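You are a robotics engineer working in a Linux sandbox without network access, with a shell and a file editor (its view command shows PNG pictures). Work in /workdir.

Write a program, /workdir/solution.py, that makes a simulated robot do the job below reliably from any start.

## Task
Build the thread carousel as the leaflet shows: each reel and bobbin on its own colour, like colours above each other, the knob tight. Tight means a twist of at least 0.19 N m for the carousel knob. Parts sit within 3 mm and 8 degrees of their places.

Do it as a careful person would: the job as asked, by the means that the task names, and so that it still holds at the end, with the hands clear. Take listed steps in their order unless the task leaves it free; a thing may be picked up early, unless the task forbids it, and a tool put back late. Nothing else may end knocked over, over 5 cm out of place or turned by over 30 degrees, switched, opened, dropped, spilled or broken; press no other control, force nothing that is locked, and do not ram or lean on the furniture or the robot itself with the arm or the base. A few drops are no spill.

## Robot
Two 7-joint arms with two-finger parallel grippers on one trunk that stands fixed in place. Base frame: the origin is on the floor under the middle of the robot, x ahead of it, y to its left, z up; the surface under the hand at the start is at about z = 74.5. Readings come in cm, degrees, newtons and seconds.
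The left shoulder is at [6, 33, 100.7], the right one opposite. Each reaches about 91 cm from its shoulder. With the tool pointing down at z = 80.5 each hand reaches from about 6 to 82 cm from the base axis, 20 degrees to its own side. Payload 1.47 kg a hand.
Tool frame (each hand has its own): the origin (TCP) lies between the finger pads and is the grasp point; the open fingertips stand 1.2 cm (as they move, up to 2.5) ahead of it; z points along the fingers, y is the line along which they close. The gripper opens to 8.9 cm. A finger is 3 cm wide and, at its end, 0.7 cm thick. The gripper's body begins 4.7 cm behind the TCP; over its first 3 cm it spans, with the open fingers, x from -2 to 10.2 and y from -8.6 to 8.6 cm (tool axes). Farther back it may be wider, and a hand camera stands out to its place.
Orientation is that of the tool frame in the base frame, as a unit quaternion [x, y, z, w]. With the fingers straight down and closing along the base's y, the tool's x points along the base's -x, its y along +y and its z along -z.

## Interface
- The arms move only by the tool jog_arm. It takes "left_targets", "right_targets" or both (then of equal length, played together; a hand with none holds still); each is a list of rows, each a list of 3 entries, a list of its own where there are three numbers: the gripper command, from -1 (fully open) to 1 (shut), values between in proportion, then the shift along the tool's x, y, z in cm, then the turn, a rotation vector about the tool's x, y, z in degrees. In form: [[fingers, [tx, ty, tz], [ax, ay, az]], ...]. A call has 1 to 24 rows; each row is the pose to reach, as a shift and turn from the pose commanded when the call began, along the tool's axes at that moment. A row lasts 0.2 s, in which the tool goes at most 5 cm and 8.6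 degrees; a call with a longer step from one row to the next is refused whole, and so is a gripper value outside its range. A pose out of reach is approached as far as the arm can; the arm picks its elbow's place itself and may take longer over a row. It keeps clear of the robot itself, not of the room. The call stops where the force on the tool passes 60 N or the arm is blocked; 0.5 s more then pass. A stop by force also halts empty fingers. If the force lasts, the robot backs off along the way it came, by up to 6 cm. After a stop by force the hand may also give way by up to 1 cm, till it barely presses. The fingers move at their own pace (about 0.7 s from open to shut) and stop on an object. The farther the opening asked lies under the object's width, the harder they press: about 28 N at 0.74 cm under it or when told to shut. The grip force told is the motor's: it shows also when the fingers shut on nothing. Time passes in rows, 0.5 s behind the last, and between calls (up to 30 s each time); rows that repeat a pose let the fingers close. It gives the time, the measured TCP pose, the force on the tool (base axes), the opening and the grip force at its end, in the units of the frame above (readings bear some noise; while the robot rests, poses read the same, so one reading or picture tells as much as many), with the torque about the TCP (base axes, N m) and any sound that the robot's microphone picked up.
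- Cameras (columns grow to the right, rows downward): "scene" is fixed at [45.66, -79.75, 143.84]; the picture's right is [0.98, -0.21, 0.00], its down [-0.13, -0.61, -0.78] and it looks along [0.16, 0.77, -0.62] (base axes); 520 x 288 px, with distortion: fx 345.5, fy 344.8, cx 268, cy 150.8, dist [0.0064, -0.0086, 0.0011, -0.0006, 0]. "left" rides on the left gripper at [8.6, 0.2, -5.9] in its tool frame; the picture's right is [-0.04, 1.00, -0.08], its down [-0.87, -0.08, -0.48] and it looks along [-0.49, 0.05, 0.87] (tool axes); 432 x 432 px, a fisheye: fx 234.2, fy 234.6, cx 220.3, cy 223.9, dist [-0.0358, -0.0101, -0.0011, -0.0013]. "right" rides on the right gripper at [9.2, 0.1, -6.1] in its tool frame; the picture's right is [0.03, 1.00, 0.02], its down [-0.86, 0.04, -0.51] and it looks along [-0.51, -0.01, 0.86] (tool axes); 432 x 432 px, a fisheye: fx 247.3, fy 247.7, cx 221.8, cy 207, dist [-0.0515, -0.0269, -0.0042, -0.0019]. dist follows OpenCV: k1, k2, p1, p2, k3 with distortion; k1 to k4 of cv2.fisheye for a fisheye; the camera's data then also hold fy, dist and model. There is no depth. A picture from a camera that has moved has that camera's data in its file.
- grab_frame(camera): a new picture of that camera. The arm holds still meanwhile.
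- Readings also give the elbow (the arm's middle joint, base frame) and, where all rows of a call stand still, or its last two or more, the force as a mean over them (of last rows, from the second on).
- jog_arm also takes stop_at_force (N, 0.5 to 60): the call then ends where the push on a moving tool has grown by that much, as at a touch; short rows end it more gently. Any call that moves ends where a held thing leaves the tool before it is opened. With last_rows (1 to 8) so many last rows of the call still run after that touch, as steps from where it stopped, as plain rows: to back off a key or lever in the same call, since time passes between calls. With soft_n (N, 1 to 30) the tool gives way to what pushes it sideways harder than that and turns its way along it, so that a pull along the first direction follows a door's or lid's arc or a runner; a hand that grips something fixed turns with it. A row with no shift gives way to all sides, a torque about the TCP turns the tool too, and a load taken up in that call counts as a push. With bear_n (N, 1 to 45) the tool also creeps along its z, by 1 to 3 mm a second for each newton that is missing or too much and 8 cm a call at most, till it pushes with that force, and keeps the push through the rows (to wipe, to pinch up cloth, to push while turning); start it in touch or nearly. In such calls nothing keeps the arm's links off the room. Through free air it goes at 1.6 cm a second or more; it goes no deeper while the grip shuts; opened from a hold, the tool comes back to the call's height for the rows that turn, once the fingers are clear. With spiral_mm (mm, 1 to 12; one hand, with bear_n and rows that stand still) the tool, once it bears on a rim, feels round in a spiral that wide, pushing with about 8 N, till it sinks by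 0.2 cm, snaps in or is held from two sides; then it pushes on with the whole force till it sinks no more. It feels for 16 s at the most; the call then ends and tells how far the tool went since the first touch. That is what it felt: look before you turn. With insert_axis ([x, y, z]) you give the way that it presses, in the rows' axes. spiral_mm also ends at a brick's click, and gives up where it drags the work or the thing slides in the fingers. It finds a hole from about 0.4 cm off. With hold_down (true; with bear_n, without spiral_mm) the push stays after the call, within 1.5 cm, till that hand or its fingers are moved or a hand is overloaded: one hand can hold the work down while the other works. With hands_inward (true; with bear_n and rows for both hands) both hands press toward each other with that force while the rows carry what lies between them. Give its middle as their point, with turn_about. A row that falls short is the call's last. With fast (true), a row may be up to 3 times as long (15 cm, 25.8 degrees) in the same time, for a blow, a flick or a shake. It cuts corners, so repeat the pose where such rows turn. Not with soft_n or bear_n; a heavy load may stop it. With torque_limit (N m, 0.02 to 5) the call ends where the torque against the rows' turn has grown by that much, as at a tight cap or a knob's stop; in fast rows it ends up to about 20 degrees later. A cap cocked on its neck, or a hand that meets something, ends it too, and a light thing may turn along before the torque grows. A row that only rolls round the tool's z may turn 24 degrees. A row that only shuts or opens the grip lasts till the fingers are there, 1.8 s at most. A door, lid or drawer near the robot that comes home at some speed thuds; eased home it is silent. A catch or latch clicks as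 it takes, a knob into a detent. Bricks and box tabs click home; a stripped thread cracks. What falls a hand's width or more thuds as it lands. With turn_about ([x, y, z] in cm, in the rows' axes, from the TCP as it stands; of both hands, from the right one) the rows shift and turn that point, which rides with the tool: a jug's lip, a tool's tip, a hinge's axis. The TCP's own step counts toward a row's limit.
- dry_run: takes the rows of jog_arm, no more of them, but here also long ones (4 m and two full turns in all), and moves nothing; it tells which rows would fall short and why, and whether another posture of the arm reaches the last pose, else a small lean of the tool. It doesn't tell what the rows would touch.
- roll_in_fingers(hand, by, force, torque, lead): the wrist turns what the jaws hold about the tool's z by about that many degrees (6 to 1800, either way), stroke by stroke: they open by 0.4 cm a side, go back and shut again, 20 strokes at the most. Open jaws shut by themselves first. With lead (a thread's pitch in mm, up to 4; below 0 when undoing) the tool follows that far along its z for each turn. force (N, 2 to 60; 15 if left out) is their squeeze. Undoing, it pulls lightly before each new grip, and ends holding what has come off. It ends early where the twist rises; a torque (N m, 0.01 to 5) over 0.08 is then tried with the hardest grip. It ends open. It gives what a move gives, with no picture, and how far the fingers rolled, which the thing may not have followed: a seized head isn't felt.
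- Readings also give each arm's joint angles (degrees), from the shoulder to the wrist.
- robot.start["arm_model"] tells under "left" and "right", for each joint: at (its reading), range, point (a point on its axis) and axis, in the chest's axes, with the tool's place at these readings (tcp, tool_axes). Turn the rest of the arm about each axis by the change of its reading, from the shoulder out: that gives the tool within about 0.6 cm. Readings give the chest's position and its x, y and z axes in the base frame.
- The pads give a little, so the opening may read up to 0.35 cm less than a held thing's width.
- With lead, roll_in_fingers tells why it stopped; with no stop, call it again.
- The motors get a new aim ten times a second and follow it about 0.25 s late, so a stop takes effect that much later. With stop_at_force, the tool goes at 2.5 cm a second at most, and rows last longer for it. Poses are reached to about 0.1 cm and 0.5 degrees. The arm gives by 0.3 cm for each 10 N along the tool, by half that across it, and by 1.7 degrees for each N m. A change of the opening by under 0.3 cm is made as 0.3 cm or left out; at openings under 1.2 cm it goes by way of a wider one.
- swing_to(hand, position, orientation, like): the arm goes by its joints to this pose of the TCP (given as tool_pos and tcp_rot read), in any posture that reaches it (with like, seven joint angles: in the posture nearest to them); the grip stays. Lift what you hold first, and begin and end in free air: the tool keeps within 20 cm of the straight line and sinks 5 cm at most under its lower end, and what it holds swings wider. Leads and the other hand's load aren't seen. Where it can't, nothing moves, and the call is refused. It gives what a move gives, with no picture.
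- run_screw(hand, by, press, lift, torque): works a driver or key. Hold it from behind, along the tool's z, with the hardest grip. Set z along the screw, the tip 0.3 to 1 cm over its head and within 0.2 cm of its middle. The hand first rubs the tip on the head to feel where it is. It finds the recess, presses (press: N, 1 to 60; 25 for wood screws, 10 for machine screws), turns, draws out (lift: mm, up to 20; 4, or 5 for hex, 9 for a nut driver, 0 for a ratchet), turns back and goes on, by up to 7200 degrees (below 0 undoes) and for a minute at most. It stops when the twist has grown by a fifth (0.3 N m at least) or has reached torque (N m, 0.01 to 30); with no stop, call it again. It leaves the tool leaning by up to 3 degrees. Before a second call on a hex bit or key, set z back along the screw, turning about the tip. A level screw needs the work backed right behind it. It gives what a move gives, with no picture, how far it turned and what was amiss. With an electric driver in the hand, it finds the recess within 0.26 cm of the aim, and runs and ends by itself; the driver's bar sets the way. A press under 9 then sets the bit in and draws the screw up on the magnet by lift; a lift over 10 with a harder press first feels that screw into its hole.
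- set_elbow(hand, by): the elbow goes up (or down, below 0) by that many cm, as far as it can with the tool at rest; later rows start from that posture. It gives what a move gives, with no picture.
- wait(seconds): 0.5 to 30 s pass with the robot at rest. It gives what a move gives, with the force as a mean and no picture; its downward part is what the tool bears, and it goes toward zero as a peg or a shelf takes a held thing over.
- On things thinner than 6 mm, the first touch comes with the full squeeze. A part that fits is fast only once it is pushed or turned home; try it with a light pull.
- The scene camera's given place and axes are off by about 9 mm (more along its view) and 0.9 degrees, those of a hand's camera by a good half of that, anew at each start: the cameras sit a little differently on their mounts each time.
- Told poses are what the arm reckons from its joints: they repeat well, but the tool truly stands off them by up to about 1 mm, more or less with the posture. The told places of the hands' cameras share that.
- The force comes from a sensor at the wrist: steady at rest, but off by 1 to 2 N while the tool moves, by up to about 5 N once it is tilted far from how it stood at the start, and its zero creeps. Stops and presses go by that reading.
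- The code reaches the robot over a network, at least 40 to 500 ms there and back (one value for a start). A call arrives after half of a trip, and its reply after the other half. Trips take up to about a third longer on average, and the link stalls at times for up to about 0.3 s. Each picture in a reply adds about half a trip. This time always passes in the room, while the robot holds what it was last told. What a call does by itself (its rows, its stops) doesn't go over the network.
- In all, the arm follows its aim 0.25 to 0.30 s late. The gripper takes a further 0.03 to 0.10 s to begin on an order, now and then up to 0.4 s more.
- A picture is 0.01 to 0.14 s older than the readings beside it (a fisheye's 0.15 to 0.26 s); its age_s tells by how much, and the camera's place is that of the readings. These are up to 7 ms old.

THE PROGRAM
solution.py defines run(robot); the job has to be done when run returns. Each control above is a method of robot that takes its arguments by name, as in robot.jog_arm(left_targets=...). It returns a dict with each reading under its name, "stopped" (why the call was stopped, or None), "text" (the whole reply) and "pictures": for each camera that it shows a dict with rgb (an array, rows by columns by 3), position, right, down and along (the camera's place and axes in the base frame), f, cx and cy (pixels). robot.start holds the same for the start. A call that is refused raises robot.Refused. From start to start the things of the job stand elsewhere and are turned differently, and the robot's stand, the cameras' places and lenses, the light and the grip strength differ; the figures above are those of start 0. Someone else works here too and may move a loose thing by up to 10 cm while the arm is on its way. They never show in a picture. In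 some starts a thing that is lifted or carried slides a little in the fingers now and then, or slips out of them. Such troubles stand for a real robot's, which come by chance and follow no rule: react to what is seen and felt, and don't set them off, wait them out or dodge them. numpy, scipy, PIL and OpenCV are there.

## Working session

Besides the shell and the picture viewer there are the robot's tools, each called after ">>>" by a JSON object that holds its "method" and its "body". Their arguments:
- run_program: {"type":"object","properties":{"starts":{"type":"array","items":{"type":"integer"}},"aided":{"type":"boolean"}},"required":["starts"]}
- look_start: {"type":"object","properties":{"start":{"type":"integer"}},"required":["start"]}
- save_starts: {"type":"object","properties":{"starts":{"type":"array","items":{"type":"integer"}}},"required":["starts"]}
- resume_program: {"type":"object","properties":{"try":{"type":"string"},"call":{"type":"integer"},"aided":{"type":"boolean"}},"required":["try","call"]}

Start 0 reads:
time: 0.0
left_tool_pos: [39.8, 23.59, 106.84]
left_tcp_rot: [0.0, 1.0, 0.0, 0.0]
left_ft_force: [0.1, -0.1, -0.1]
left_torque: [0.01, 0.02, 0.0]
left_opening: 8.88
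left_gripper_force: 0.0
left_joint angles: [60.3, -31.5, -33.8, 123.7, -17.0, 83.7, -147.4]
left_elbow: [2.79, 44.5, 128.0]
right_tool_pos: [44.7, -11.88, 99.08]
right_tcp_rot: [0.0, 1.0, 0.0, 0.0]
right_ft_force: [0.0, 0.0, 0.0]
right_torque: [0.0, 0.0, 0.0]
right_opening: 8.88
right_gripper_force: 0.0
right_joint angles: [34.6, -6.3, -5.8, 120.0, -0.7, 66.3, -150.8]
right_elbow: [7.91, -32.3, 130.39]
chest position: [-0.0, -0.0, 100.68]
chest axes: [[1.0, 0.0, 0.0], [0.0, 1.0, 0.0], [0.0, 0.0, 1.0]]
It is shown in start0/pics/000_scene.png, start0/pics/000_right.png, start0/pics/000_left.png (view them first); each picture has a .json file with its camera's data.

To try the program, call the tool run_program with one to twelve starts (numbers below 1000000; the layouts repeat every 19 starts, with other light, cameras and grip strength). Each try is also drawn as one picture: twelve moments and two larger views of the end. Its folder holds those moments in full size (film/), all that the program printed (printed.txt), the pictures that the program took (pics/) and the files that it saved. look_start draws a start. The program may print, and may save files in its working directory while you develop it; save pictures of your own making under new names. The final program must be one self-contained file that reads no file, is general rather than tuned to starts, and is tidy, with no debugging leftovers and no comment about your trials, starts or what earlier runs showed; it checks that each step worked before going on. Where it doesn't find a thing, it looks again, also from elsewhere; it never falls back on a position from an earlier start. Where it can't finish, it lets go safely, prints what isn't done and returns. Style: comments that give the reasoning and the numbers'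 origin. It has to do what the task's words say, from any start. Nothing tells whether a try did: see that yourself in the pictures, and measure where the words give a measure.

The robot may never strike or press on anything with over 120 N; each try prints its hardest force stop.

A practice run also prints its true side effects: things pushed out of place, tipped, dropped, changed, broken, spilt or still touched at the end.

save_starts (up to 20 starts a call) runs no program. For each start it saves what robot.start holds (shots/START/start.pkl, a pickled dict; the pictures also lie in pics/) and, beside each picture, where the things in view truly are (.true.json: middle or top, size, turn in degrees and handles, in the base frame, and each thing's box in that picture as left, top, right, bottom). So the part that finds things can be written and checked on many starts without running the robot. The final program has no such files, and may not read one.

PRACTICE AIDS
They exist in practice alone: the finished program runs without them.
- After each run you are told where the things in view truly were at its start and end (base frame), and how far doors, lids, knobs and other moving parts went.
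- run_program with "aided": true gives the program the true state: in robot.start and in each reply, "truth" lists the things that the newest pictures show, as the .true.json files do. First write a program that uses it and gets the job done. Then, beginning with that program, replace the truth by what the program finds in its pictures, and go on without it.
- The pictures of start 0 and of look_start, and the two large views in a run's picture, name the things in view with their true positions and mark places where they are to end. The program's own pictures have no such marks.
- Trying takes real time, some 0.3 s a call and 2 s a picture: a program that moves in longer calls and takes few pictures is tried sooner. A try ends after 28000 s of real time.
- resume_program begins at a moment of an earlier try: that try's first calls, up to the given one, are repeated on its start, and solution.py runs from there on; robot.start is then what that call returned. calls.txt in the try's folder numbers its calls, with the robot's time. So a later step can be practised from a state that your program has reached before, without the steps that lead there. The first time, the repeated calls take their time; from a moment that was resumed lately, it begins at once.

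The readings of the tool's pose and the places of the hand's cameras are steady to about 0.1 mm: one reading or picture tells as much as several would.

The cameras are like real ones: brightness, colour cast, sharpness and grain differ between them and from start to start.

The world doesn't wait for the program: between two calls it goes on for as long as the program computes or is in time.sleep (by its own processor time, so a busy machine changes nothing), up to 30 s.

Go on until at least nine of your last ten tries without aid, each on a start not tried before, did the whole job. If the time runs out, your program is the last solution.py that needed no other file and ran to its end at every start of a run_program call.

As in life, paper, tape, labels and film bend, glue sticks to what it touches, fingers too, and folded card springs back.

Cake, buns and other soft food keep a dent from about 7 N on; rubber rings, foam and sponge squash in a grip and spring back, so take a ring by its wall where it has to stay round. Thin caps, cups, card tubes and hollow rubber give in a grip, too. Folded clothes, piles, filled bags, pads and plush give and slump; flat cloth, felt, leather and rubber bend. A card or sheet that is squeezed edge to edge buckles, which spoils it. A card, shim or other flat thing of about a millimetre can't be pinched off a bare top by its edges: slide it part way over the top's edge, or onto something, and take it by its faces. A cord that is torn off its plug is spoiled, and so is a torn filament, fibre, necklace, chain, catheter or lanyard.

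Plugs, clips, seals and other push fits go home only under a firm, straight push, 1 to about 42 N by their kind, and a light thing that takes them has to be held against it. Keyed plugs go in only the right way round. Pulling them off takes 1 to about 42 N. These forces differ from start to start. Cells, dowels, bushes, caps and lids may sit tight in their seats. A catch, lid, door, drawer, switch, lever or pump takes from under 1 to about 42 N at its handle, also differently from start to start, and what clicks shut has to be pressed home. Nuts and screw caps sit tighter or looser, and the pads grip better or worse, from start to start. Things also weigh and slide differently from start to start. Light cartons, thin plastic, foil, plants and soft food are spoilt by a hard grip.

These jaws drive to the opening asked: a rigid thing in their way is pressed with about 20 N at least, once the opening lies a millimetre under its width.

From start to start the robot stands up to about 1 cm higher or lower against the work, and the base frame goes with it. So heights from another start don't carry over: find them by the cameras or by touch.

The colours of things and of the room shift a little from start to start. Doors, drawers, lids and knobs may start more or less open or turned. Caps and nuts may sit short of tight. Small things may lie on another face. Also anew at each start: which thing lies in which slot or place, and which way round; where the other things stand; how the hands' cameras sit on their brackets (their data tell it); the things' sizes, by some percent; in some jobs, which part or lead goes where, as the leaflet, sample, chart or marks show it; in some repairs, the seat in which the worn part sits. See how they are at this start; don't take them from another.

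```bash
cd /workdir; ls -laR . | head -50; cat start0/pics/*.json; nproc; python3 -c "import cv2, scipy, numpy; print(cv2.__version__, scipy.__version__, numpy.__version__)"
```

```text
.:
total 16
drwxr-xr-x  4 agent agent 4096 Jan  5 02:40 .
drwxr-xr-x 22 root  root  4096 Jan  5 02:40 ..
drwxr-xr-x  2 agent agent 4096 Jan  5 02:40 pics
drwxr-xr-x  3 agent agent 4096 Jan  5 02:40 start0

./pics:
total 8
drwxr-xr-x 2 agent agent 4096 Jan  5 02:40 .
drwxr-xr-x 4 agent agent 4096 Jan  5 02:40 ..

./start0:
total 12
drwxr-xr-x 3 agent agent 4096 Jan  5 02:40 .
drwxr-xr-x 4 agent agent 4096 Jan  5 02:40 ..
drwxr-xr-x 2 agent agent 4096 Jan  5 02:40 pics

./start0/pics:
total 808
drwxr-xr-x 2 agent agent   4096 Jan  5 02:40 .
drwxr-xr-x 3 agent agent   4096 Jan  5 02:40 ..
-rw-r--r-- 1 agent agent    275 Jan  1  1970 000_left.json
-rw-r--r-- 1 agent agent 297793 Jan  1  1970 000_left.png
-rw-r--r-- 1 agent agent    277 Jan  1  1970 000_right.json
-rw-r--r-- 1 agent agent 272690 Jan  1  1970 000_right.png
-rw-r--r-- 1 agent agent    276 Jan  1  1970 000_scene.json
-rw-r--r-- 1 agent agent 230243 Jan  1  1970 000_scene.png
{"position": [31.12, 23.63, 112.55], "right": [0.0435, 0.9962, 0.0754], "down": [0.8727, -0.0746, 0.4826], "along": [0.4863, 0.0448, -0.8726], "f": 234.2, "cx": 220.3, "cy": 223.9, "fy": 234.6, "dist": [-0.0358, -0.0101, -0.0011, -0.0013], "model": "fisheye", "age_s": 0.207}{"position": [35.46, -11.9, 105.21], "right": [-0.0263, 0.9993, -0.0266], "down": [0.8583, 0.0362, 0.5119], "along": [0.5126, -0.0094, -0.8586], "f": 247.3, "cx": 221.8, "cy": 207.0, "fy": 247.7, "dist": [-0.0515, -0.0269, -0.0042, -0.0019], "model": "fisheye", "age_s": 0.213}{"position": [45.66, -79.75, 143.84], "right": [0.9776, -0.2104, 0.0], "down": [-0.1308, -0.6078, -0.7832], "along":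 [0.1648, 0.7657, -0.6218], "f": 345.5, "cx": 268.0, "cy": 150.8, "fy": 344.8, "dist": [0.0064, -0.0086, 0.0011, -0.0006, 0], "model": "radial", "age_s": 0.041}2
4.12.0 1.16.1 2.3.5
```

View /workdir/start0/pics/000_scene.png

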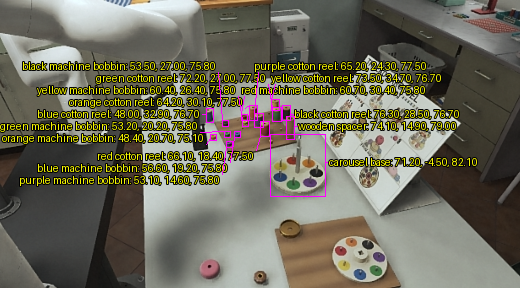

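View /workdir/start0/pics/000_right.png

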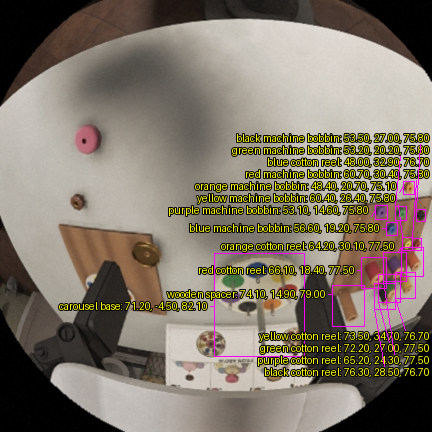

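View /workdir/start0/pics/000_left.png

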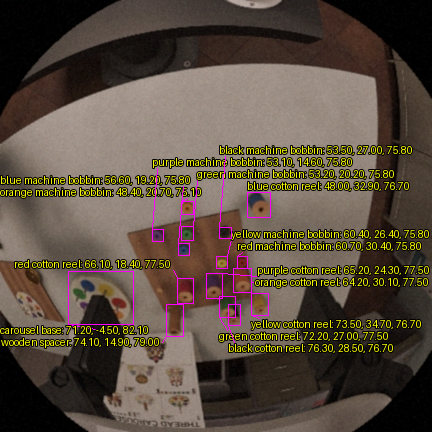

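>>> {"method": "save_starts", "body": {"starts": [0,1,2,3,4,5,6,7,8,9,10,11,12,13,14,15,16,17,18,19]}}

```text
shots/0: start.pkl, pics/000_scene.true.json, pics/000_right.true.json, pics/000_left.true.json
shots/1: start.pkl, pics/000_scene.true.json, pics/000_right.true.json, pics/000_left.true.json
shots/2: start.pkl, pics/000_scene.true.json, pics/000_right.true.json, pics/000_left.true.json
shots/3: start.pkl, pics/000_scene.true.json, pics/000_right.true.json, pics/000_left.true.json
shots/4: start.pkl, pics/000_scene.true.json, pics/000_right.true.json, pics/000_left.true.json
shots/5: start.pkl, pics/000_scene.true.json, pics/000_right.true.json, pics/000_left.true.json
shots/6: start.pkl, pics/000_scene.true.json, pics/000_right.true.json, pics/000_left.true.json
shots/7: start.pkl, pics/000_scene.true.json, pics/000_right.true.json, pics/000_left.true.json
shots/8: start.pkl, pics/000_scene.true.json, pics/000_right.true.json, pics/000_left.true.json
shots/9: start.pkl, pics/000_scene.true.json, pics/000_right.true.json, pics/000_left.true.json
shots/10: start.pkl, pics/000_scene.true.json, pics/000_right.true.json, pics/000_left.true.json
shots/11: start.pkl, pics/000_scene.true.json, pics/000_right.true.json, pics/000_left.true.json
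shots/12: start.pkl, pics/000_scene.true.json, pics/000_right.true.json, pics/000_left.true.json
shots/13: start.pkl, pics/000_scene.true.json, pics/000_right.true.json, pics/000_left.true.json
shots/14: start.pkl, pics/000_scene.true.json, pics/000_right.true.json, pics/000_left.true.json
shots/15: start.pkl, pics/000_scene.true.json, pics/000_right.true.json, pics/000_left.true.json
shots/16: start.pkl, pics/000_scene.true.json, pics/000_right.true.json, pics/000_left.true.json
shots/17: start.pkl, pics/000_scene.true.json, pics/000_right.true.json, pics/000_left.true.json
shots/18: start.pkl, pics/000_scene.true.json, pics/000_right.true.json, pics/000_left.true.json
shots/19: start.pkl, pics/000_scene.true.json, pics/000_right.true.json, pics/000_left.true.json
```

>>> {"method": "look_start", "body": {"start": 0}}

```text
time: 0.0
left_tool_pos: [39.8, 23.59, 106.84]
left_tcp_rot: [0.0, 1.0, 0.0, 0.0]
left_ft_force: [0.1, -0.1, -0.1]
left_torque: [0.01, 0.02, 0.0]
left_opening: 8.88
left_gripper_force: 0.0
left_joint angles: [60.3, -31.5, -33.8, 123.7, -17.0, 83.7, -147.4]
left_elbow: [2.79, 44.5, 128.0]
right_tool_pos: [44.7, -11.88, 99.08]
right_tcp_rot: [0.0, 1.0, 0.0, 0.0]
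right_ft_force: [0.0, 0.0, 0.0]
right_torque: [0.0, 0.0, 0.0]
right_opening: 8.88
right_gripper_force: 0.0
right_joint angles: [34.6, -6.3, -5.8, 120.0, -0.7, 66.3, -150.8]
right_elbow: [7.91, -32.3, 130.39]
chest position: [-0.0, -0.0, 100.68]
chest axes: [[1.0, 0.0, 0.0], [0.0, 1.0, 0.0], [0.0, 0.0, 1.0]]
pictures: runs/002_start0/pics/000_scene.png, runs/002_start0/pics/000_right.png, runs/002_start0/pics/000_left.png
```

```bash
cd /workdir; ls shots/0 shots/0/pics runs runs/*; cat shots/0/pics/000_scene.true.json | python3 -c "
import json,sys
d=json.load(sys.stdin)
print(type(d))
if isinstance(d,dict):
  for k,v in d.items():
    if isinstance(v,list):
      print(k)
      for x in v: print('   ',x)
    else: print(k,v)
else:
  for x in d: print(x)
"
python3 -c "
import pickle
d=pickle.load(open('shots/0/start.pkl','rb'))
for k,v in d.items():
    if k=='pictures':
        for c,p in v.items(): print(c,{a:(b if a!='rgb' else b.shape) for a,b in p.items()})
    else: print(k,v)
"
```

```text
runs:
002_start0

runs/002_start0:
pics

shots/0:
pics
start.pkl

shots/0/pics:
000_left.json
000_left.png
000_left.true.json
000_right.json
000_right.png
000_right.true.json
000_scene.json
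000_scene.png
000_scene.true.json
<class 'dict'>
time_s 0.0
things
    {'name': 'carousel base', 'centre': [71.2, -4.5, 82.1], 'size': [16.3, 16.3, 15.1], 'yaw': 126.0, 'tilt': 0, 'foot_top_z': [74.5, 89.6], 'box': [270, 134, 325, 196]}
    {'name': 'orange cotton reel', 'centre': [64.2, 30.1, 77.5], 'size': [3.0, 2.9, 4.4], 'yaw': -126.0, 'tilt': 0, 'foot_top_z': [75.3, 79.6], 'box': [249, 105, 257, 120]}
    {'name': 'orange machine bobbin', 'centre': [48.4, 20.7, 75.1], 'size': [2.0, 2.0, 1.1], 'yaw': 73.0, 'tilt': 0, 'foot_top_z': [74.5, 75.6], 'box': [210, 134, 216, 140]}
    {'name': 'red cotton reel', 'centre': [66.1, 18.4, 77.5], 'size': [3.0, 2.9, 4.4], 'yaw': 33.0, 'tilt': 0, 'foot_top_z': [75.3, 79.6], 'box': [260, 121, 269, 136]}
    {'name': 'red machine bobbin', 'centre': [60.7, 30.4, 75.8], 'size': [2.0, 2.0, 1.1], 'yaw': 63.0, 'tilt': 0, 'foot_top_z': [75.3, 76.4], 'box': [241, 114, 247, 120]}
    {'name': 'yellow cotton reel', 'centre': [73.5, 34.7, 76.7], 'size': [3.0, 2.9, 4.4], 'yaw': -5.0, 'tilt': 0, 'foot_top_z': [74.5, 78.9], 'box': [271, 99, 279, 110]}
    {'name': 'yellow machine bobbin', 'centre': [60.4, 26.4, 75.8], 'size': [2.0, 2.0, 1.1], 'yaw': -34.0, 'tilt': 0, 'foot_top_z': [75.3, 76.4], 'box': [242, 120, 248, 126]}
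    {'name': 'blue cotton reel', 'centre': [48.0, 32.9, 76.7], 'size': [3.0, 2.9, 4.4], 'yaw': -106.0, 'tilt': 0, 'foot_top_z': [74.5, 78.9], 'box': [206, 108, 213, 122]}
    {'name': 'blue machine bobbin', 'centre': [56.6, 19.2, 75.8], 'size': [2.0, 2.0, 1.1], 'yaw': -161.0, 'tilt': 0, 'foot_top_z': [75.3, 76.4], 'box': [234, 131, 240, 137]}
    {'name': 'green cotton reel', 'centre': [72.2, 27.0, 77.5], 'size': [3.0, 2.9, 4.4], 'yaw': -97.0, 'tilt': 0, 'foot_top_z': [75.3, 79.6], 'box': [272, 107, 281, 121]}
    {'name': 'green machine bobbin', 'centre': [53.2, 20.2, 75.8], 'size': [2.0, 2.0, 1.1], 'yaw': 46.0, 'tilt': 0, 'foot_top_z': [75.3, 76.4], 'box': [224, 131, 230, 137]}
    {'name': 'purple cotton reel', 'centre': [65.2, 24.3, 77.5], 'size': [3.0, 2.9, 4.4], 'yaw': 108.0, 'tilt': 0, 'foot_top_z': [75.3, 79.6], 'box': [254, 113, 263, 127]}
    {'name': 'purple machine bobbin', 'centre': [53.1, 14.6, 75.8], 'size': [2.0, 2.0, 1.1], 'yaw': -17.0, 'tilt': 0, 'foot_top_z': [75.3, 76.4], 'box': [226, 141, 232, 147]}
    {'name': 'black cotton reel', 'centre': [76.3, 28.5, 76.7], 'size': [3.0, 2.9, 4.4], 'yaw': -175.0, 'tilt': 0, 'foot_top_z': [74.5, 78.9], 'box': [282, 105, 290, 120]}
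    {'name': 'black machine bobbin', 'centre': [53.5, 27.0, 75.8], 'size': [2.0, 2.0, 1.1], 'yaw': -50.0, 'tilt': 0, 'foot_top_z': [75.3, 76.4], 'box': [222, 120, 228, 126]}
    {'name': 'wooden spacer', 'centre': [74.1, 14.9, 79.0], 'size': [2.7, 2.7, 7.5], 'yaw': 164.0, 'tilt': 0, 'foot_top_z': [75.3, 82.8], 'box': [286, 116, 294, 139]}
stopped None
text time: 0.0
left_tool_pos: [39.8, 23.59, 106.84]
left_tcp_rot: [0.0, 1.0, 0.0, 0.0]
left_ft_force: [0.1, -0.1, -0.1]
left_torque: [0.01, 0.02, 0.0]
left_opening: 8.88
left_gripper_force: 0.0
left_joint angles: [60.3, -31.5, -33.8, 123.7, -17.0, 83.7, -147.4]
left_elbow: [2.79, 44.5, 128.0]
right_tool_pos: [44.7, -11.88, 99.08]
right_tcp_rot: [0.0, 1.0, 0.0, 0.0]
right_ft_force: [0.0, 0.0, 0.0]
right_torque: [0.0, 0.0, 0.0]
right_opening: 8.88
right_gripper_force: 0.0
right_joint angles: [34.6, -6.3, -5.8, 120.0, -0.7, 66.3, -150.8]
right_elbow: [7.91, -32.3, 130.39]
chest position: [-0.0, -0.0, 100.68]
chest axes: [[1.0, 0.0, 0.0], [0.0, 1.0, 0.0], [0.0, 0.0, 1.0]]
time 0.0
left_tool_pos [39.8, 23.59, 106.84]
left_tcp_rot [0.0, 1.0, 0.0, 0.0]
left_ft_force [0.1, -0.1, -0.1]
left_torque [0.01, 0.02, 0.0]
left_opening 8.88
left_gripper_force 0.0
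left_joint angles [60.3, -31.5, -33.8, 123.7, -17.0, 83.7, -147.4]
left_elbow [2.79, 44.5, 128.0]
right_tool_pos [44.7, -11.88, 99.08]
right_tcp_rot [0.0, 1.0, 0.0, 0.0]
right_ft_force [0.0, 0.0, 0.0]
right_torque [0.0, 0.0, 0.0]
right_opening 8.88
right_gripper_force 0.0
right_joint angles [34.6, -6.3, -5.8, 120.0, -0.7, 66.3, -150.8]
right_elbow [7.91, -32.3, 130.39]
chest position [-0.0, -0.0, 100.68]
chest axes [[1.0, 0.0, 0.0], [0.0, 1.0, 0.0], [0.0, 0.0, 1.0]]
scene {'position': array([ 45.66, -79.75, 143.84]), 'right': array([ 0.9776, -0.2104,  0.    ]), 'down': array([-0.1308, -0.6078, -0.7832]), 'along': array([ 0.1648,  0.7657, -0.6218]), 'f': 345.5, 'cx': 268.0, 'cy': 150.8, 'fy': 344.8, 'dist': array([ 0.0064, -0.0086,  0.0011, -0.0006,  0.    ]), 'model': 'radial', 'age_s': 0.041, 'rgb': (288, 520, 3)}
right {'position': array([ 35.46, -11.9 , 105.21]), 'right': array([-0.0263,  0.9993, -0.0266]), 'down': array([0.8583, 0.0362, 0.5119]), 'along': array([ 0.5126, -0.0094, -0.8586]), 'f': 247.3, 'cx': 221.8, 'cy': 207.0, 'fy': 247.7, 'dist': array([-0.0515, -0.0269, -0.0042, -0.0019]), 'model': 'fisheye', 'age_s': 0.213, 'rgb': (432, 432, 3)}
left {'position': array([ 31.12,  23.63, 112.55]), 'right': array([0.0435, 0.9962, 0.0754]), 'down': array([ 0.8727, -0.0746,  0.4826]), 'along': array([ 0.4863,  0.0448, -0.8726]), 'f': 234.2, 'cx': 220.3, 'cy': 223.9, 'fy': 234.6, 'dist': array([-0.0358, -0.0101, -0.0011, -0.0013]), 'model': 'fisheye', 'age_s': 0.207, 'rgb': (432, 432, 3)}
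arm_model {'left': {'at': [60.34, -31.52, -33.81, 123.66, -16.99, 83.65, -147.44], 'range': [[-175.0, 175.0], [-116.0, 118.0], [-175.0, 175.0], [-3.0, 181.0], [-175.0, 175.0], [-95.0, 178.0], [-175.0, 175.0]], 'point': [[6.0, 33.0, 0.0], [6.0, 33.0, 0.0], [-1.58, 46.31, 24.98], [2.8, 44.53, 27.26], [33.4, 27.68, 30.83], [33.4, 27.68, 30.83], [39.8, 23.58, 21.12]], 'axis': [[0.0, 0.0, -1.0], [0.869, 0.4949, 0.0], [0.2587, -0.4543, -0.8524], [0.4873, 0.8234, -0.2909], [-0.8376, 0.5349, 0.1108], [0.5381, 0.8429, -0.0006], [0.0006, 0.0004, 1.0]], 'slides': [False, False, False, False, False, False, False], 'tcp': [39.79, 23.58, 6.14], 'tool_axes': [[-1.0, -0.0001, 0.0006], [-0.0001, 1.0, -0.0004], [-0.0006, -0.0004, -1.0]]}, 'right': {'at': [34.6, -6.34, -5.77, 119.98, -0.66, 66.33, -150.85], 'range': [[-175.0, 175.0], [-116.0, 118.0], [-175.0, 175.0], [-3.0, 181.0], [-175.0, 175.0], [-95.0, 178.0], [-175.0, 175.0]], 'point': [[6.0, -33.0, 0.0], [6.0, -33.0, 0.0], [3.34, -34.84, 29.12], [7.91, -32.32, 29.7], [38.07, -15.61, 23.05], [38.07, -15.61, 23.05], [44.71, -11.91, 13.35]], 'axis': [[0.0, 0.0, 1.0], [-0.5678, 0.8232, 0.0], [-0.091, -0.0627, 0.9939], [-0.4827, 0.8757, 0.0111], [0.7999, 0.4461, -0.4014], [-0.4868, 0.8735, 0.0006], [-0.0002, 0.0005, -1.0]], 'slides': [False, False, False, False, False, False, False], 'tcp': [44.7, -11.9, -1.63], 'tool_axes': [[-1.0, 0.0003, 0.0002], [0.0003, 1.0, 0.0005], [-0.0002, 0.0005, -1.0]]}}
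```

```bash
cd /workdir; mkdir -p dev view; python3 -c "
from PIL import Image
import numpy as np
for g in range(5):
    W=Image.new('RGB',(2*900,2*760))
    for i in range(4):
        s=g*4+i
        im=Image.open(f'shots/{s}/pics/000_scene.png').convert('RGB')
        im=im.crop((130,35,490,288)).resize((900,632),Image.LANCZOS)
        W.paste(im,((i%2)*900,(i//2)*632))
    W.crop((0,0,1800,1264)).save(f'view/sc{g}.png')
"
python3 - <<'E'
import json,glob
for s in range(20):
    th={}
    for c in ['scene','left','right']:
        d=json.load(open(f'/workdir/shots/{s}/pics/000_{c}.true.json'))
        for t in d['things']: th[t['name']]=t
        ex={k:v for k,v in d.items() if k not in('things','time_s')}
        if ex: print(ex)
    print(s,len(th))
    for n,t in th.items():
        if ('reel' not in n and 'bobbin' not in n) or t['tilt']!=0 or n.startswith('red'):
            print('   ',{k:v for k,v in t.items() if k!='box'})
E
```

```text
0 16
    {'name': 'carousel base', 'centre': [71.2, -4.5, 82.1], 'size': [16.3, 16.3, 15.1], 'yaw': 126.0, 'tilt': 0, 'foot_top_z': [74.5, 89.6]}
    {'name': 'red cotton reel', 'centre': [66.1, 18.4, 77.5], 'size': [3.0, 2.9, 4.4], 'yaw': 33.0, 'tilt': 0, 'foot_top_z': [75.3, 79.6]}
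    {'name': 'red machine bobbin', 'centre': [60.7, 30.4, 75.8], 'size': [2.0, 2.0, 1.1], 'yaw': 63.0, 'tilt': 0, 'foot_top_z': [75.3, 76.4]}
    {'name': 'wooden spacer', 'centre': [74.1, 14.9, 79.0], 'size': [2.7, 2.7, 7.5], 'yaw': 164.0, 'tilt': 0, 'foot_top_z': [75.3, 82.8]}
1 16
    {'name': 'carousel base', 'centre': [58.1, -0.9, 82.3], 'size': [16.6, 16.6, 15.4], 'yaw': 157.0, 'tilt': 0, 'foot_top_z': [74.6, 90.0]}
    {'name': 'red cotton reel', 'centre': [73.2, 29.6, 77.6], 'size': [3.0, 2.9, 4.4], 'yaw': -25.0, 'tilt': 0, 'foot_top_z': [75.4, 79.9]}
    {'name': 'red machine bobbin', 'centre': [53.8, 30.7, 76.0], 'size': [2.1, 2.1, 1.2], 'yaw': 112.0, 'tilt': 0, 'foot_top_z': [75.4, 76.6]}
    {'name': 'wooden spacer', 'centre': [71.2, 9.2, 78.5], 'size': [2.8, 2.8, 7.7], 'yaw': -104.0, 'tilt': 0, 'foot_top_z': [74.6, 82.3]}
2 16
    {'name': 'carousel base', 'centre': [65.4, -10.2, 82.0], 'size': [16.7, 16.7, 15.5], 'yaw': 34.0, 'tilt': 0, 'foot_top_z': [74.2, 89.8]}
    {'name': 'red cotton reel', 'centre': [72.0, 4.8, 75.7], 'size': [3.1, 2.9, 4.5], 'yaw': 6.0, 'tilt': 90, 'foot_top_z': [73.8, 77.6]}
    {'name': 'red machine bobbin', 'centre': [53.9, 23.8, 75.6], 'size': [2.1, 2.1, 1.2], 'yaw': 75.0, 'tilt': 0, 'foot_top_z': [75.0, 76.2]}
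    {'name': 'wooden spacer', 'centre': [66.8, 10.2, 78.9], 'size': [2.8, 2.8, 7.7], 'yaw': -175.0, 'tilt': 0, 'foot_top_z': [75.0, 82.8]}
3 16
    {'name': 'carousel base', 'centre': [66.8, -7.5, 81.2], 'size': [15.9, 15.9, 14.7], 'yaw': 129.0, 'tilt': 0, 'foot_top_z': [73.8, 88.5]}
    {'name': 'red cotton reel', 'centre': [80.4, 31.3, 75.9], 'size': [2.9, 2.8, 4.2], 'yaw': 76.0, 'tilt': 0, 'foot_top_z': [73.8, 78.0]}
    {'name': 'red machine bobbin', 'centre': [58.8, 28.1, 75.1], 'size': [2.0, 2.0, 1.1], 'yaw': 18.0, 'tilt': 0, 'foot_top_z': [74.6, 75.7]}
    {'name': 'wooden spacer', 'centre': [66.6, 12.8, 78.2], 'size': [2.6, 2.6, 7.3], 'yaw': 76.0, 'tilt': 0, 'foot_top_z': [74.6, 81.9]}
4 16
    {'name': 'carousel base', 'centre': [65.3, -0.9, 83.0], 'size': [16.8, 16.8, 15.6], 'yaw': -73.0, 'tilt': 0, 'foot_top_z': [75.2, 90.8]}
    {'name': 'blue cotton reel', 'centre': [84.2, 29.8, 76.7], 'size': [3.1, 2.9, 4.5], 'yaw': -81.0, 'tilt': 90, 'foot_top_z': [74.6, 78.8]}
    {'name': 'red cotton reel', 'centre': [82.5, 23.3, 77.5], 'size': [3.1, 2.9, 4.5], 'yaw': 32.0, 'tilt': 0, 'foot_top_z': [75.2, 79.7]}
    {'name': 'red machine bobbin', 'centre': [68.2, 27.4, 76.6], 'size': [2.1, 2.1, 1.2], 'yaw': 176.0, 'tilt': 0, 'foot_top_z': [76.0, 77.2]}
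    {'name': 'wooden spacer', 'centre': [73.4, 32.3, 79.9], 'size': [2.8, 2.8, 7.8], 'yaw': 125.0, 'tilt': 0, 'foot_top_z': [76.0, 83.8]}
5 16
    {'name': 'carousel base', 'centre': [59.1, 3.7, 82.8], 'size': [15.7, 15.7, 14.6], 'yaw': -96.0, 'tilt': 0, 'foot_top_z': [75.5, 90.1]}
    {'name': 'red cotton reel', 'centre': [66.7, 36.5, 78.3], 'size': [2.9, 2.7, 4.2], 'yaw': -65.0, 'tilt': 0, 'foot_top_z': [76.2, 80.4]}
    {'name': 'red machine bobbin', 'centre': [61.0, 31.5, 76.8], 'size': [2.0, 2.0, 1.1], 'yaw': -171.0, 'tilt': 0, 'foot_top_z': [76.2, 77.3]}
    {'name': 'wooden spacer', 'centre': [62.6, 19.9, 79.9], 'size': [2.6, 2.6, 7.3], 'yaw': -10.0, 'tilt': 0, 'foot_top_z': [76.2, 83.5]}
6 16
    {'name': 'carousel base', 'centre': [61.4, -7.8, 82.1], 'size': [16.3, 16.3, 15.1], 'yaw': 98.0, 'tilt': 0, 'foot_top_z': [74.6, 89.7]}
    {'name': 'red cotton reel', 'centre': [75.5, 16.3, 77.5], 'size': [3.0, 2.8, 4.4], 'yaw': 43.0, 'tilt': 0, 'foot_top_z': [75.4, 79.7]}
    {'name': 'red machine bobbin', 'centre': [52.8, 19.8, 75.9], 'size': [2.0, 2.0, 1.1], 'yaw': 56.0, 'tilt': 0, 'foot_top_z': [75.4, 76.5]}
    {'name': 'wooden spacer', 'centre': [79.3, 21.1, 78.3], 'size': [2.7, 2.7, 7.5], 'yaw': 118.0, 'tilt': 0, 'foot_top_z': [74.6, 82.1]}
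7 16
    {'name': 'carousel base', 'centre': [65.5, -4.7, 81.3], 'size': [15.9, 15.9, 14.8], 'yaw': 8.0, 'tilt': 0, 'foot_top_z': [73.9, 88.7]}
    {'name': 'red cotton reel', 'centre': [61.9, 19.2, 76.8], 'size': [2.9, 2.8, 4.2], 'yaw': 141.0, 'tilt': 0, 'foot_top_z': [74.7, 78.9]}
    {'name': 'red machine bobbin', 'centre': [58.4, 27.8, 75.2], 'size': [2.0, 2.0, 1.1], 'yaw': 44.0, 'tilt': 0, 'foot_top_z': [74.7, 75.8]}
    {'name': 'wooden spacer', 'centre': [45.5, 23.9, 77.6], 'size': [2.6, 2.6, 7.4], 'yaw': 26.0, 'tilt': 0, 'foot_top_z': [73.9, 81.3]}
8 16
    {'name': 'carousel base', 'centre': [62.2, 11.4, 82.2], 'size': [16.6, 16.6, 15.4], 'yaw': 40.0, 'tilt': 0, 'foot_top_z': [74.5, 89.9]}
    {'name': 'red cotton reel', 'centre': [74.7, 40.0, 76.7], 'size': [3.0, 2.9, 4.4], 'yaw': 126.0, 'tilt': 0, 'foot_top_z': [74.5, 78.9]}
    {'name': 'red machine bobbin', 'centre': [58.6, 31.6, 75.9], 'size': [2.1, 2.1, 1.2], 'yaw': 99.0, 'tilt': 0, 'foot_top_z': [75.3, 76.5]}
    {'name': 'black cotton reel', 'centre': [77.1, 33.2, 76.0], 'size': [3.0, 2.9, 4.4], 'yaw': -73.0, 'tilt': 90, 'foot_top_z': [73.9, 78.0]}
    {'name': 'wooden spacer', 'centre': [67.7, 31.3, 79.1], 'size': [2.8, 2.8, 7.7], 'yaw': 99.0, 'tilt': 0, 'foot_top_z': [75.3, 83.0]}
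9 16
    {'name': 'carousel base', 'centre': [66.5, -14.0, 81.8], 'size': [16.3, 16.3, 15.1], 'yaw': -51.0, 'tilt': 0, 'foot_top_z': [74.2, 89.3]}
    {'name': 'red cotton reel', 'centre': [66.4, 18.8, 77.2], 'size': [3.0, 2.8, 4.3], 'yaw': 114.0, 'tilt': 0, 'foot_top_z': [75.0, 79.3]}
    {'name': 'red machine bobbin', 'centre': [71.4, 23.3, 75.6], 'size': [2.0, 2.0, 1.1], 'yaw': 83.0, 'tilt': 0, 'foot_top_z': [75.0, 76.1]}
    {'name': 'blue cotton reel', 'centre': [49.9, 22.2, 75.7], 'size': [3.0, 2.8, 4.3], 'yaw': -93.0, 'tilt': 90, 'foot_top_z': [73.6, 77.7]}
    {'name': 'wooden spacer', 'centre': [69.9, 3.9, 78.8], 'size': [2.7, 2.7, 7.5], 'yaw': -149.0, 'tilt': 0, 'foot_top_z': [75.0, 82.5]}
10 16
    {'name': 'carousel base', 'centre': [57.1, -1.2, 82.3], 'size': [16.4, 16.4, 15.2], 'yaw': 157.0, 'tilt': 0, 'foot_top_z': [74.7, 89.9]}
    {'name': 'red cotton reel', 'centre': [73.5, 34.8, 76.9], 'size': [3.0, 2.9, 4.4], 'yaw': 73.0, 'tilt': 0, 'foot_top_z': [74.7, 79.1]}
    {'name': 'red machine bobbin', 'centre': [46.3, 23.7, 76.1], 'size': [2.0, 2.0, 1.1], 'yaw': -132.0, 'tilt': 0, 'foot_top_z': [75.5, 76.6]}
    {'name': 'wooden spacer', 'centre': [59.2, 16.9, 79.3], 'size': [2.7, 2.7, 7.6], 'yaw': -103.0, 'tilt': 0, 'foot_top_z': [75.5, 83.1]}
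11 16
    {'name': 'carousel base', 'centre': [59.8, 5.8, 83.1], 'size': [16.3, 16.3, 15.1], 'yaw': -168.0, 'tilt': 0, 'foot_top_z': [75.5, 90.6]}
    {'name': 'red cotton reel', 'centre': [75.3, 43.5, 77.7], 'size': [3.0, 2.9, 4.4], 'yaw': -53.0, 'tilt': 0, 'foot_top_z': [75.5, 79.8]}
    {'name': 'red machine bobbin', 'centre': [55.0, 22.0, 76.8], 'size': [2.0, 2.0, 1.1], 'yaw': -77.0, 'tilt': 0, 'foot_top_z': [76.3, 77.4]}
    {'name': 'wooden spacer', 'centre': [77.7, 20.1, 79.3], 'size': [2.7, 2.7, 7.5], 'yaw': 162.0, 'tilt': 0, 'foot_top_z': [75.5, 83.0]}
12 16
    {'name': 'carousel base', 'centre': [65.0, -6.2, 82.9], 'size': [16.8, 16.8, 15.6], 'yaw': -97.0, 'tilt': 0, 'foot_top_z': [75.1, 90.7]}
    {'name': 'red cotton reel', 'centre': [66.9, 34.0, 77.3], 'size': [3.1, 2.9, 4.5], 'yaw': -137.0, 'tilt': 0, 'foot_top_z': [75.1, 79.6]}
    {'name': 'red machine bobbin', 'centre': [76.8, 25.6, 76.5], 'size': [2.1, 2.1, 1.2], 'yaw': 22.0, 'tilt': 0, 'foot_top_z': [75.9, 77.0]}
    {'name': 'wooden spacer', 'centre': [70.9, 8.0, 79.8], 'size': [2.8, 2.8, 7.8], 'yaw': -34.0, 'tilt': 0, 'foot_top_z': [75.9, 83.7]}
13 16
    {'name': 'carousel base', 'centre': [55.4, -1.8, 81.8], 'size': [16.3, 16.3, 15.1], 'yaw': 90.0, 'tilt': 0, 'foot_top_z': [74.3, 89.4]}
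    {'name': 'red cotton reel', 'centre': [71.9, 23.9, 76.5], 'size': [3.0, 2.8, 4.3], 'yaw': -47.0, 'tilt': 0, 'foot_top_z': [74.3, 78.6]}
    {'name': 'red machine bobbin', 'centre': [57.2, 27.8, 75.6], 'size': [2.0, 2.0, 1.1], 'yaw': 88.0, 'tilt': 0, 'foot_top_z': [75.1, 76.2]}
    {'name': 'black cotton reel', 'centre': [71.0, 15.8, 76.8], 'size': [3.0, 2.8, 4.3], 'yaw': 103.0, 'tilt': 17, 'foot_top_z': [74.3, 79.3]}
    {'name': 'wooden spacer', 'centre': [65.0, 32.0, 78.8], 'size': [2.7, 2.7, 7.5], 'yaw': -118.0, 'tilt': 0, 'foot_top_z': [75.1, 82.6]}
14 16
    {'name': 'carousel base', 'centre': [57.9, -7.5, 81.9], 'size': [16.2, 16.2, 15.0], 'yaw': -166.0, 'tilt': 0, 'foot_top_z': [74.4, 89.4]}
    {'name': 'red cotton reel', 'centre': [73.2, 21.0, 77.3], 'size': [3.0, 2.8, 4.3], 'yaw': 64.0, 'tilt': 0, 'foot_top_z': [75.2, 79.5]}
    {'name': 'red machine bobbin', 'centre': [56.1, 14.6, 75.7], 'size': [2.0, 2.0, 1.1], 'yaw': 152.0, 'tilt': 0, 'foot_top_z': [75.2, 76.3]}
    {'name': 'wooden spacer', 'centre': [49.4, 13.6, 78.2], 'size': [2.7, 2.7, 7.5], 'yaw': 25.0, 'tilt': 0, 'foot_top_z': [74.4, 81.9]}
15 16
    {'name': 'carousel base', 'centre': [66.0, 4.8, 82.8], 'size': [16.1, 16.1, 14.9], 'yaw': 105.0, 'tilt': 0, 'foot_top_z': [75.3, 90.3]}
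    {'name': 'red cotton reel', 'centre': [69.2, 39.6, 78.3], 'size': [3.0, 2.8, 4.3], 'yaw': 60.0, 'tilt': 0, 'foot_top_z': [76.1, 80.4]}
    {'name': 'red machine bobbin', 'centre': [54.9, 27.4, 76.7], 'size': [2.0, 2.0, 1.1], 'yaw': -110.0, 'tilt': 0, 'foot_top_z': [76.1, 77.2]}
    {'name': 'wooden spacer', 'centre': [73.2, 35.0, 79.1], 'size': [2.7, 2.7, 7.4], 'yaw': 22.0, 'tilt': 0, 'foot_top_z': [75.4, 82.8]}
16 16
    {'name': 'carousel base', 'centre': [58.0, -0.2, 81.3], 'size': [15.8, 15.8, 14.7], 'yaw': 143.0, 'tilt': 0, 'foot_top_z': [73.9, 88.6]}
    {'name': 'red cotton reel', 'centre': [78.8, 30.1, 75.3], 'size': [2.9, 2.8, 4.2], 'yaw': 92.0, 'tilt': 90, 'foot_top_z': [73.9, 76.7]}
    {'name': 'red machine bobbin', 'centre': [55.9, 17.3, 75.2], 'size': [2.0, 2.0, 1.1], 'yaw': 170.0, 'tilt': 0, 'foot_top_z': [74.7, 75.8]}
    {'name': 'wooden spacer', 'centre': [62.3, 17.4, 78.3], 'size': [2.6, 2.6, 7.3], 'yaw': 53.0, 'tilt': 0, 'foot_top_z': [74.7, 82.0]}
17 16
    {'name': 'carousel base', 'centre': [73.4, -9.3, 83.1], 'size': [16.6, 16.6, 15.4], 'yaw': 102.0, 'tilt': 0, 'foot_top_z': [75.4, 90.8]}
    {'name': 'red cotton reel', 'centre': [58.6, 26.6, 77.7], 'size': [3.0, 2.9, 4.4], 'yaw': 0.0, 'tilt': 0, 'foot_top_z': [75.5, 79.9]}
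    {'name': 'red machine bobbin', 'centre': [71.6, 12.1, 76.8], 'size': [2.1, 2.1, 1.2], 'yaw': 7.0, 'tilt': 0, 'foot_top_z': [76.2, 77.4]}
    {'name': 'wooden spacer', 'centre': [85.7, 8.6, 79.3], 'size': [2.8, 2.8, 7.7], 'yaw': 50.0, 'tilt': 0, 'foot_top_z': [75.4, 83.1]}
18 16
    {'name': 'carousel base', 'centre': [66.1, -4.1, 81.3], 'size': [15.7, 15.7, 14.6], 'yaw': -54.0, 'tilt': 0, 'foot_top_z': [74.0, 88.6]}
    {'name': 'red cotton reel', 'centre': [63.3, 21.2, 76.9], 'size': [2.9, 2.7, 4.2], 'yaw': 81.0, 'tilt': 0, 'foot_top_z': [74.8, 79.0]}
    {'name': 'red machine bobbin', 'centre': [54.2, 15.1, 75.3], 'size': [2.0, 2.0, 1.1], 'yaw': 83.0, 'tilt': 0, 'foot_top_z': [74.8, 75.9]}
    {'name': 'wooden spacer', 'centre': [76.6, 22.8, 77.7], 'size': [2.6, 2.6, 7.3], 'yaw': 83.0, 'tilt': 0, 'foot_top_z': [74.0, 81.3]}
19 16
    {'name': 'carousel base', 'centre': [71.2, -4.5, 82.1], 'size': [16.3, 16.3, 15.1], 'yaw': 126.0, 'tilt': 0, 'foot_top_z': [74.5, 89.6]}
    {'name': 'red cotton reel', 'centre': [66.1, 18.4, 77.5], 'size': [3.0, 2.9, 4.4], 'yaw': 33.0, 'tilt': 0, 'foot_top_z': [75.3, 79.6]}
    {'name': 'red machine bobbin', 'centre': [60.7, 30.4, 75.8], 'size': [2.0, 2.0, 1.1], 'yaw': 63.0, 'tilt': 0, 'foot_top_z': [75.3, 76.4]}
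    {'name': 'wooden spacer', 'centre': [74.1, 14.9, 79.0], 'size': [2.7, 2.7, 7.5], 'yaw': 164.0, 'tilt': 0, 'foot_top_z': [75.3, 82.8]}
```

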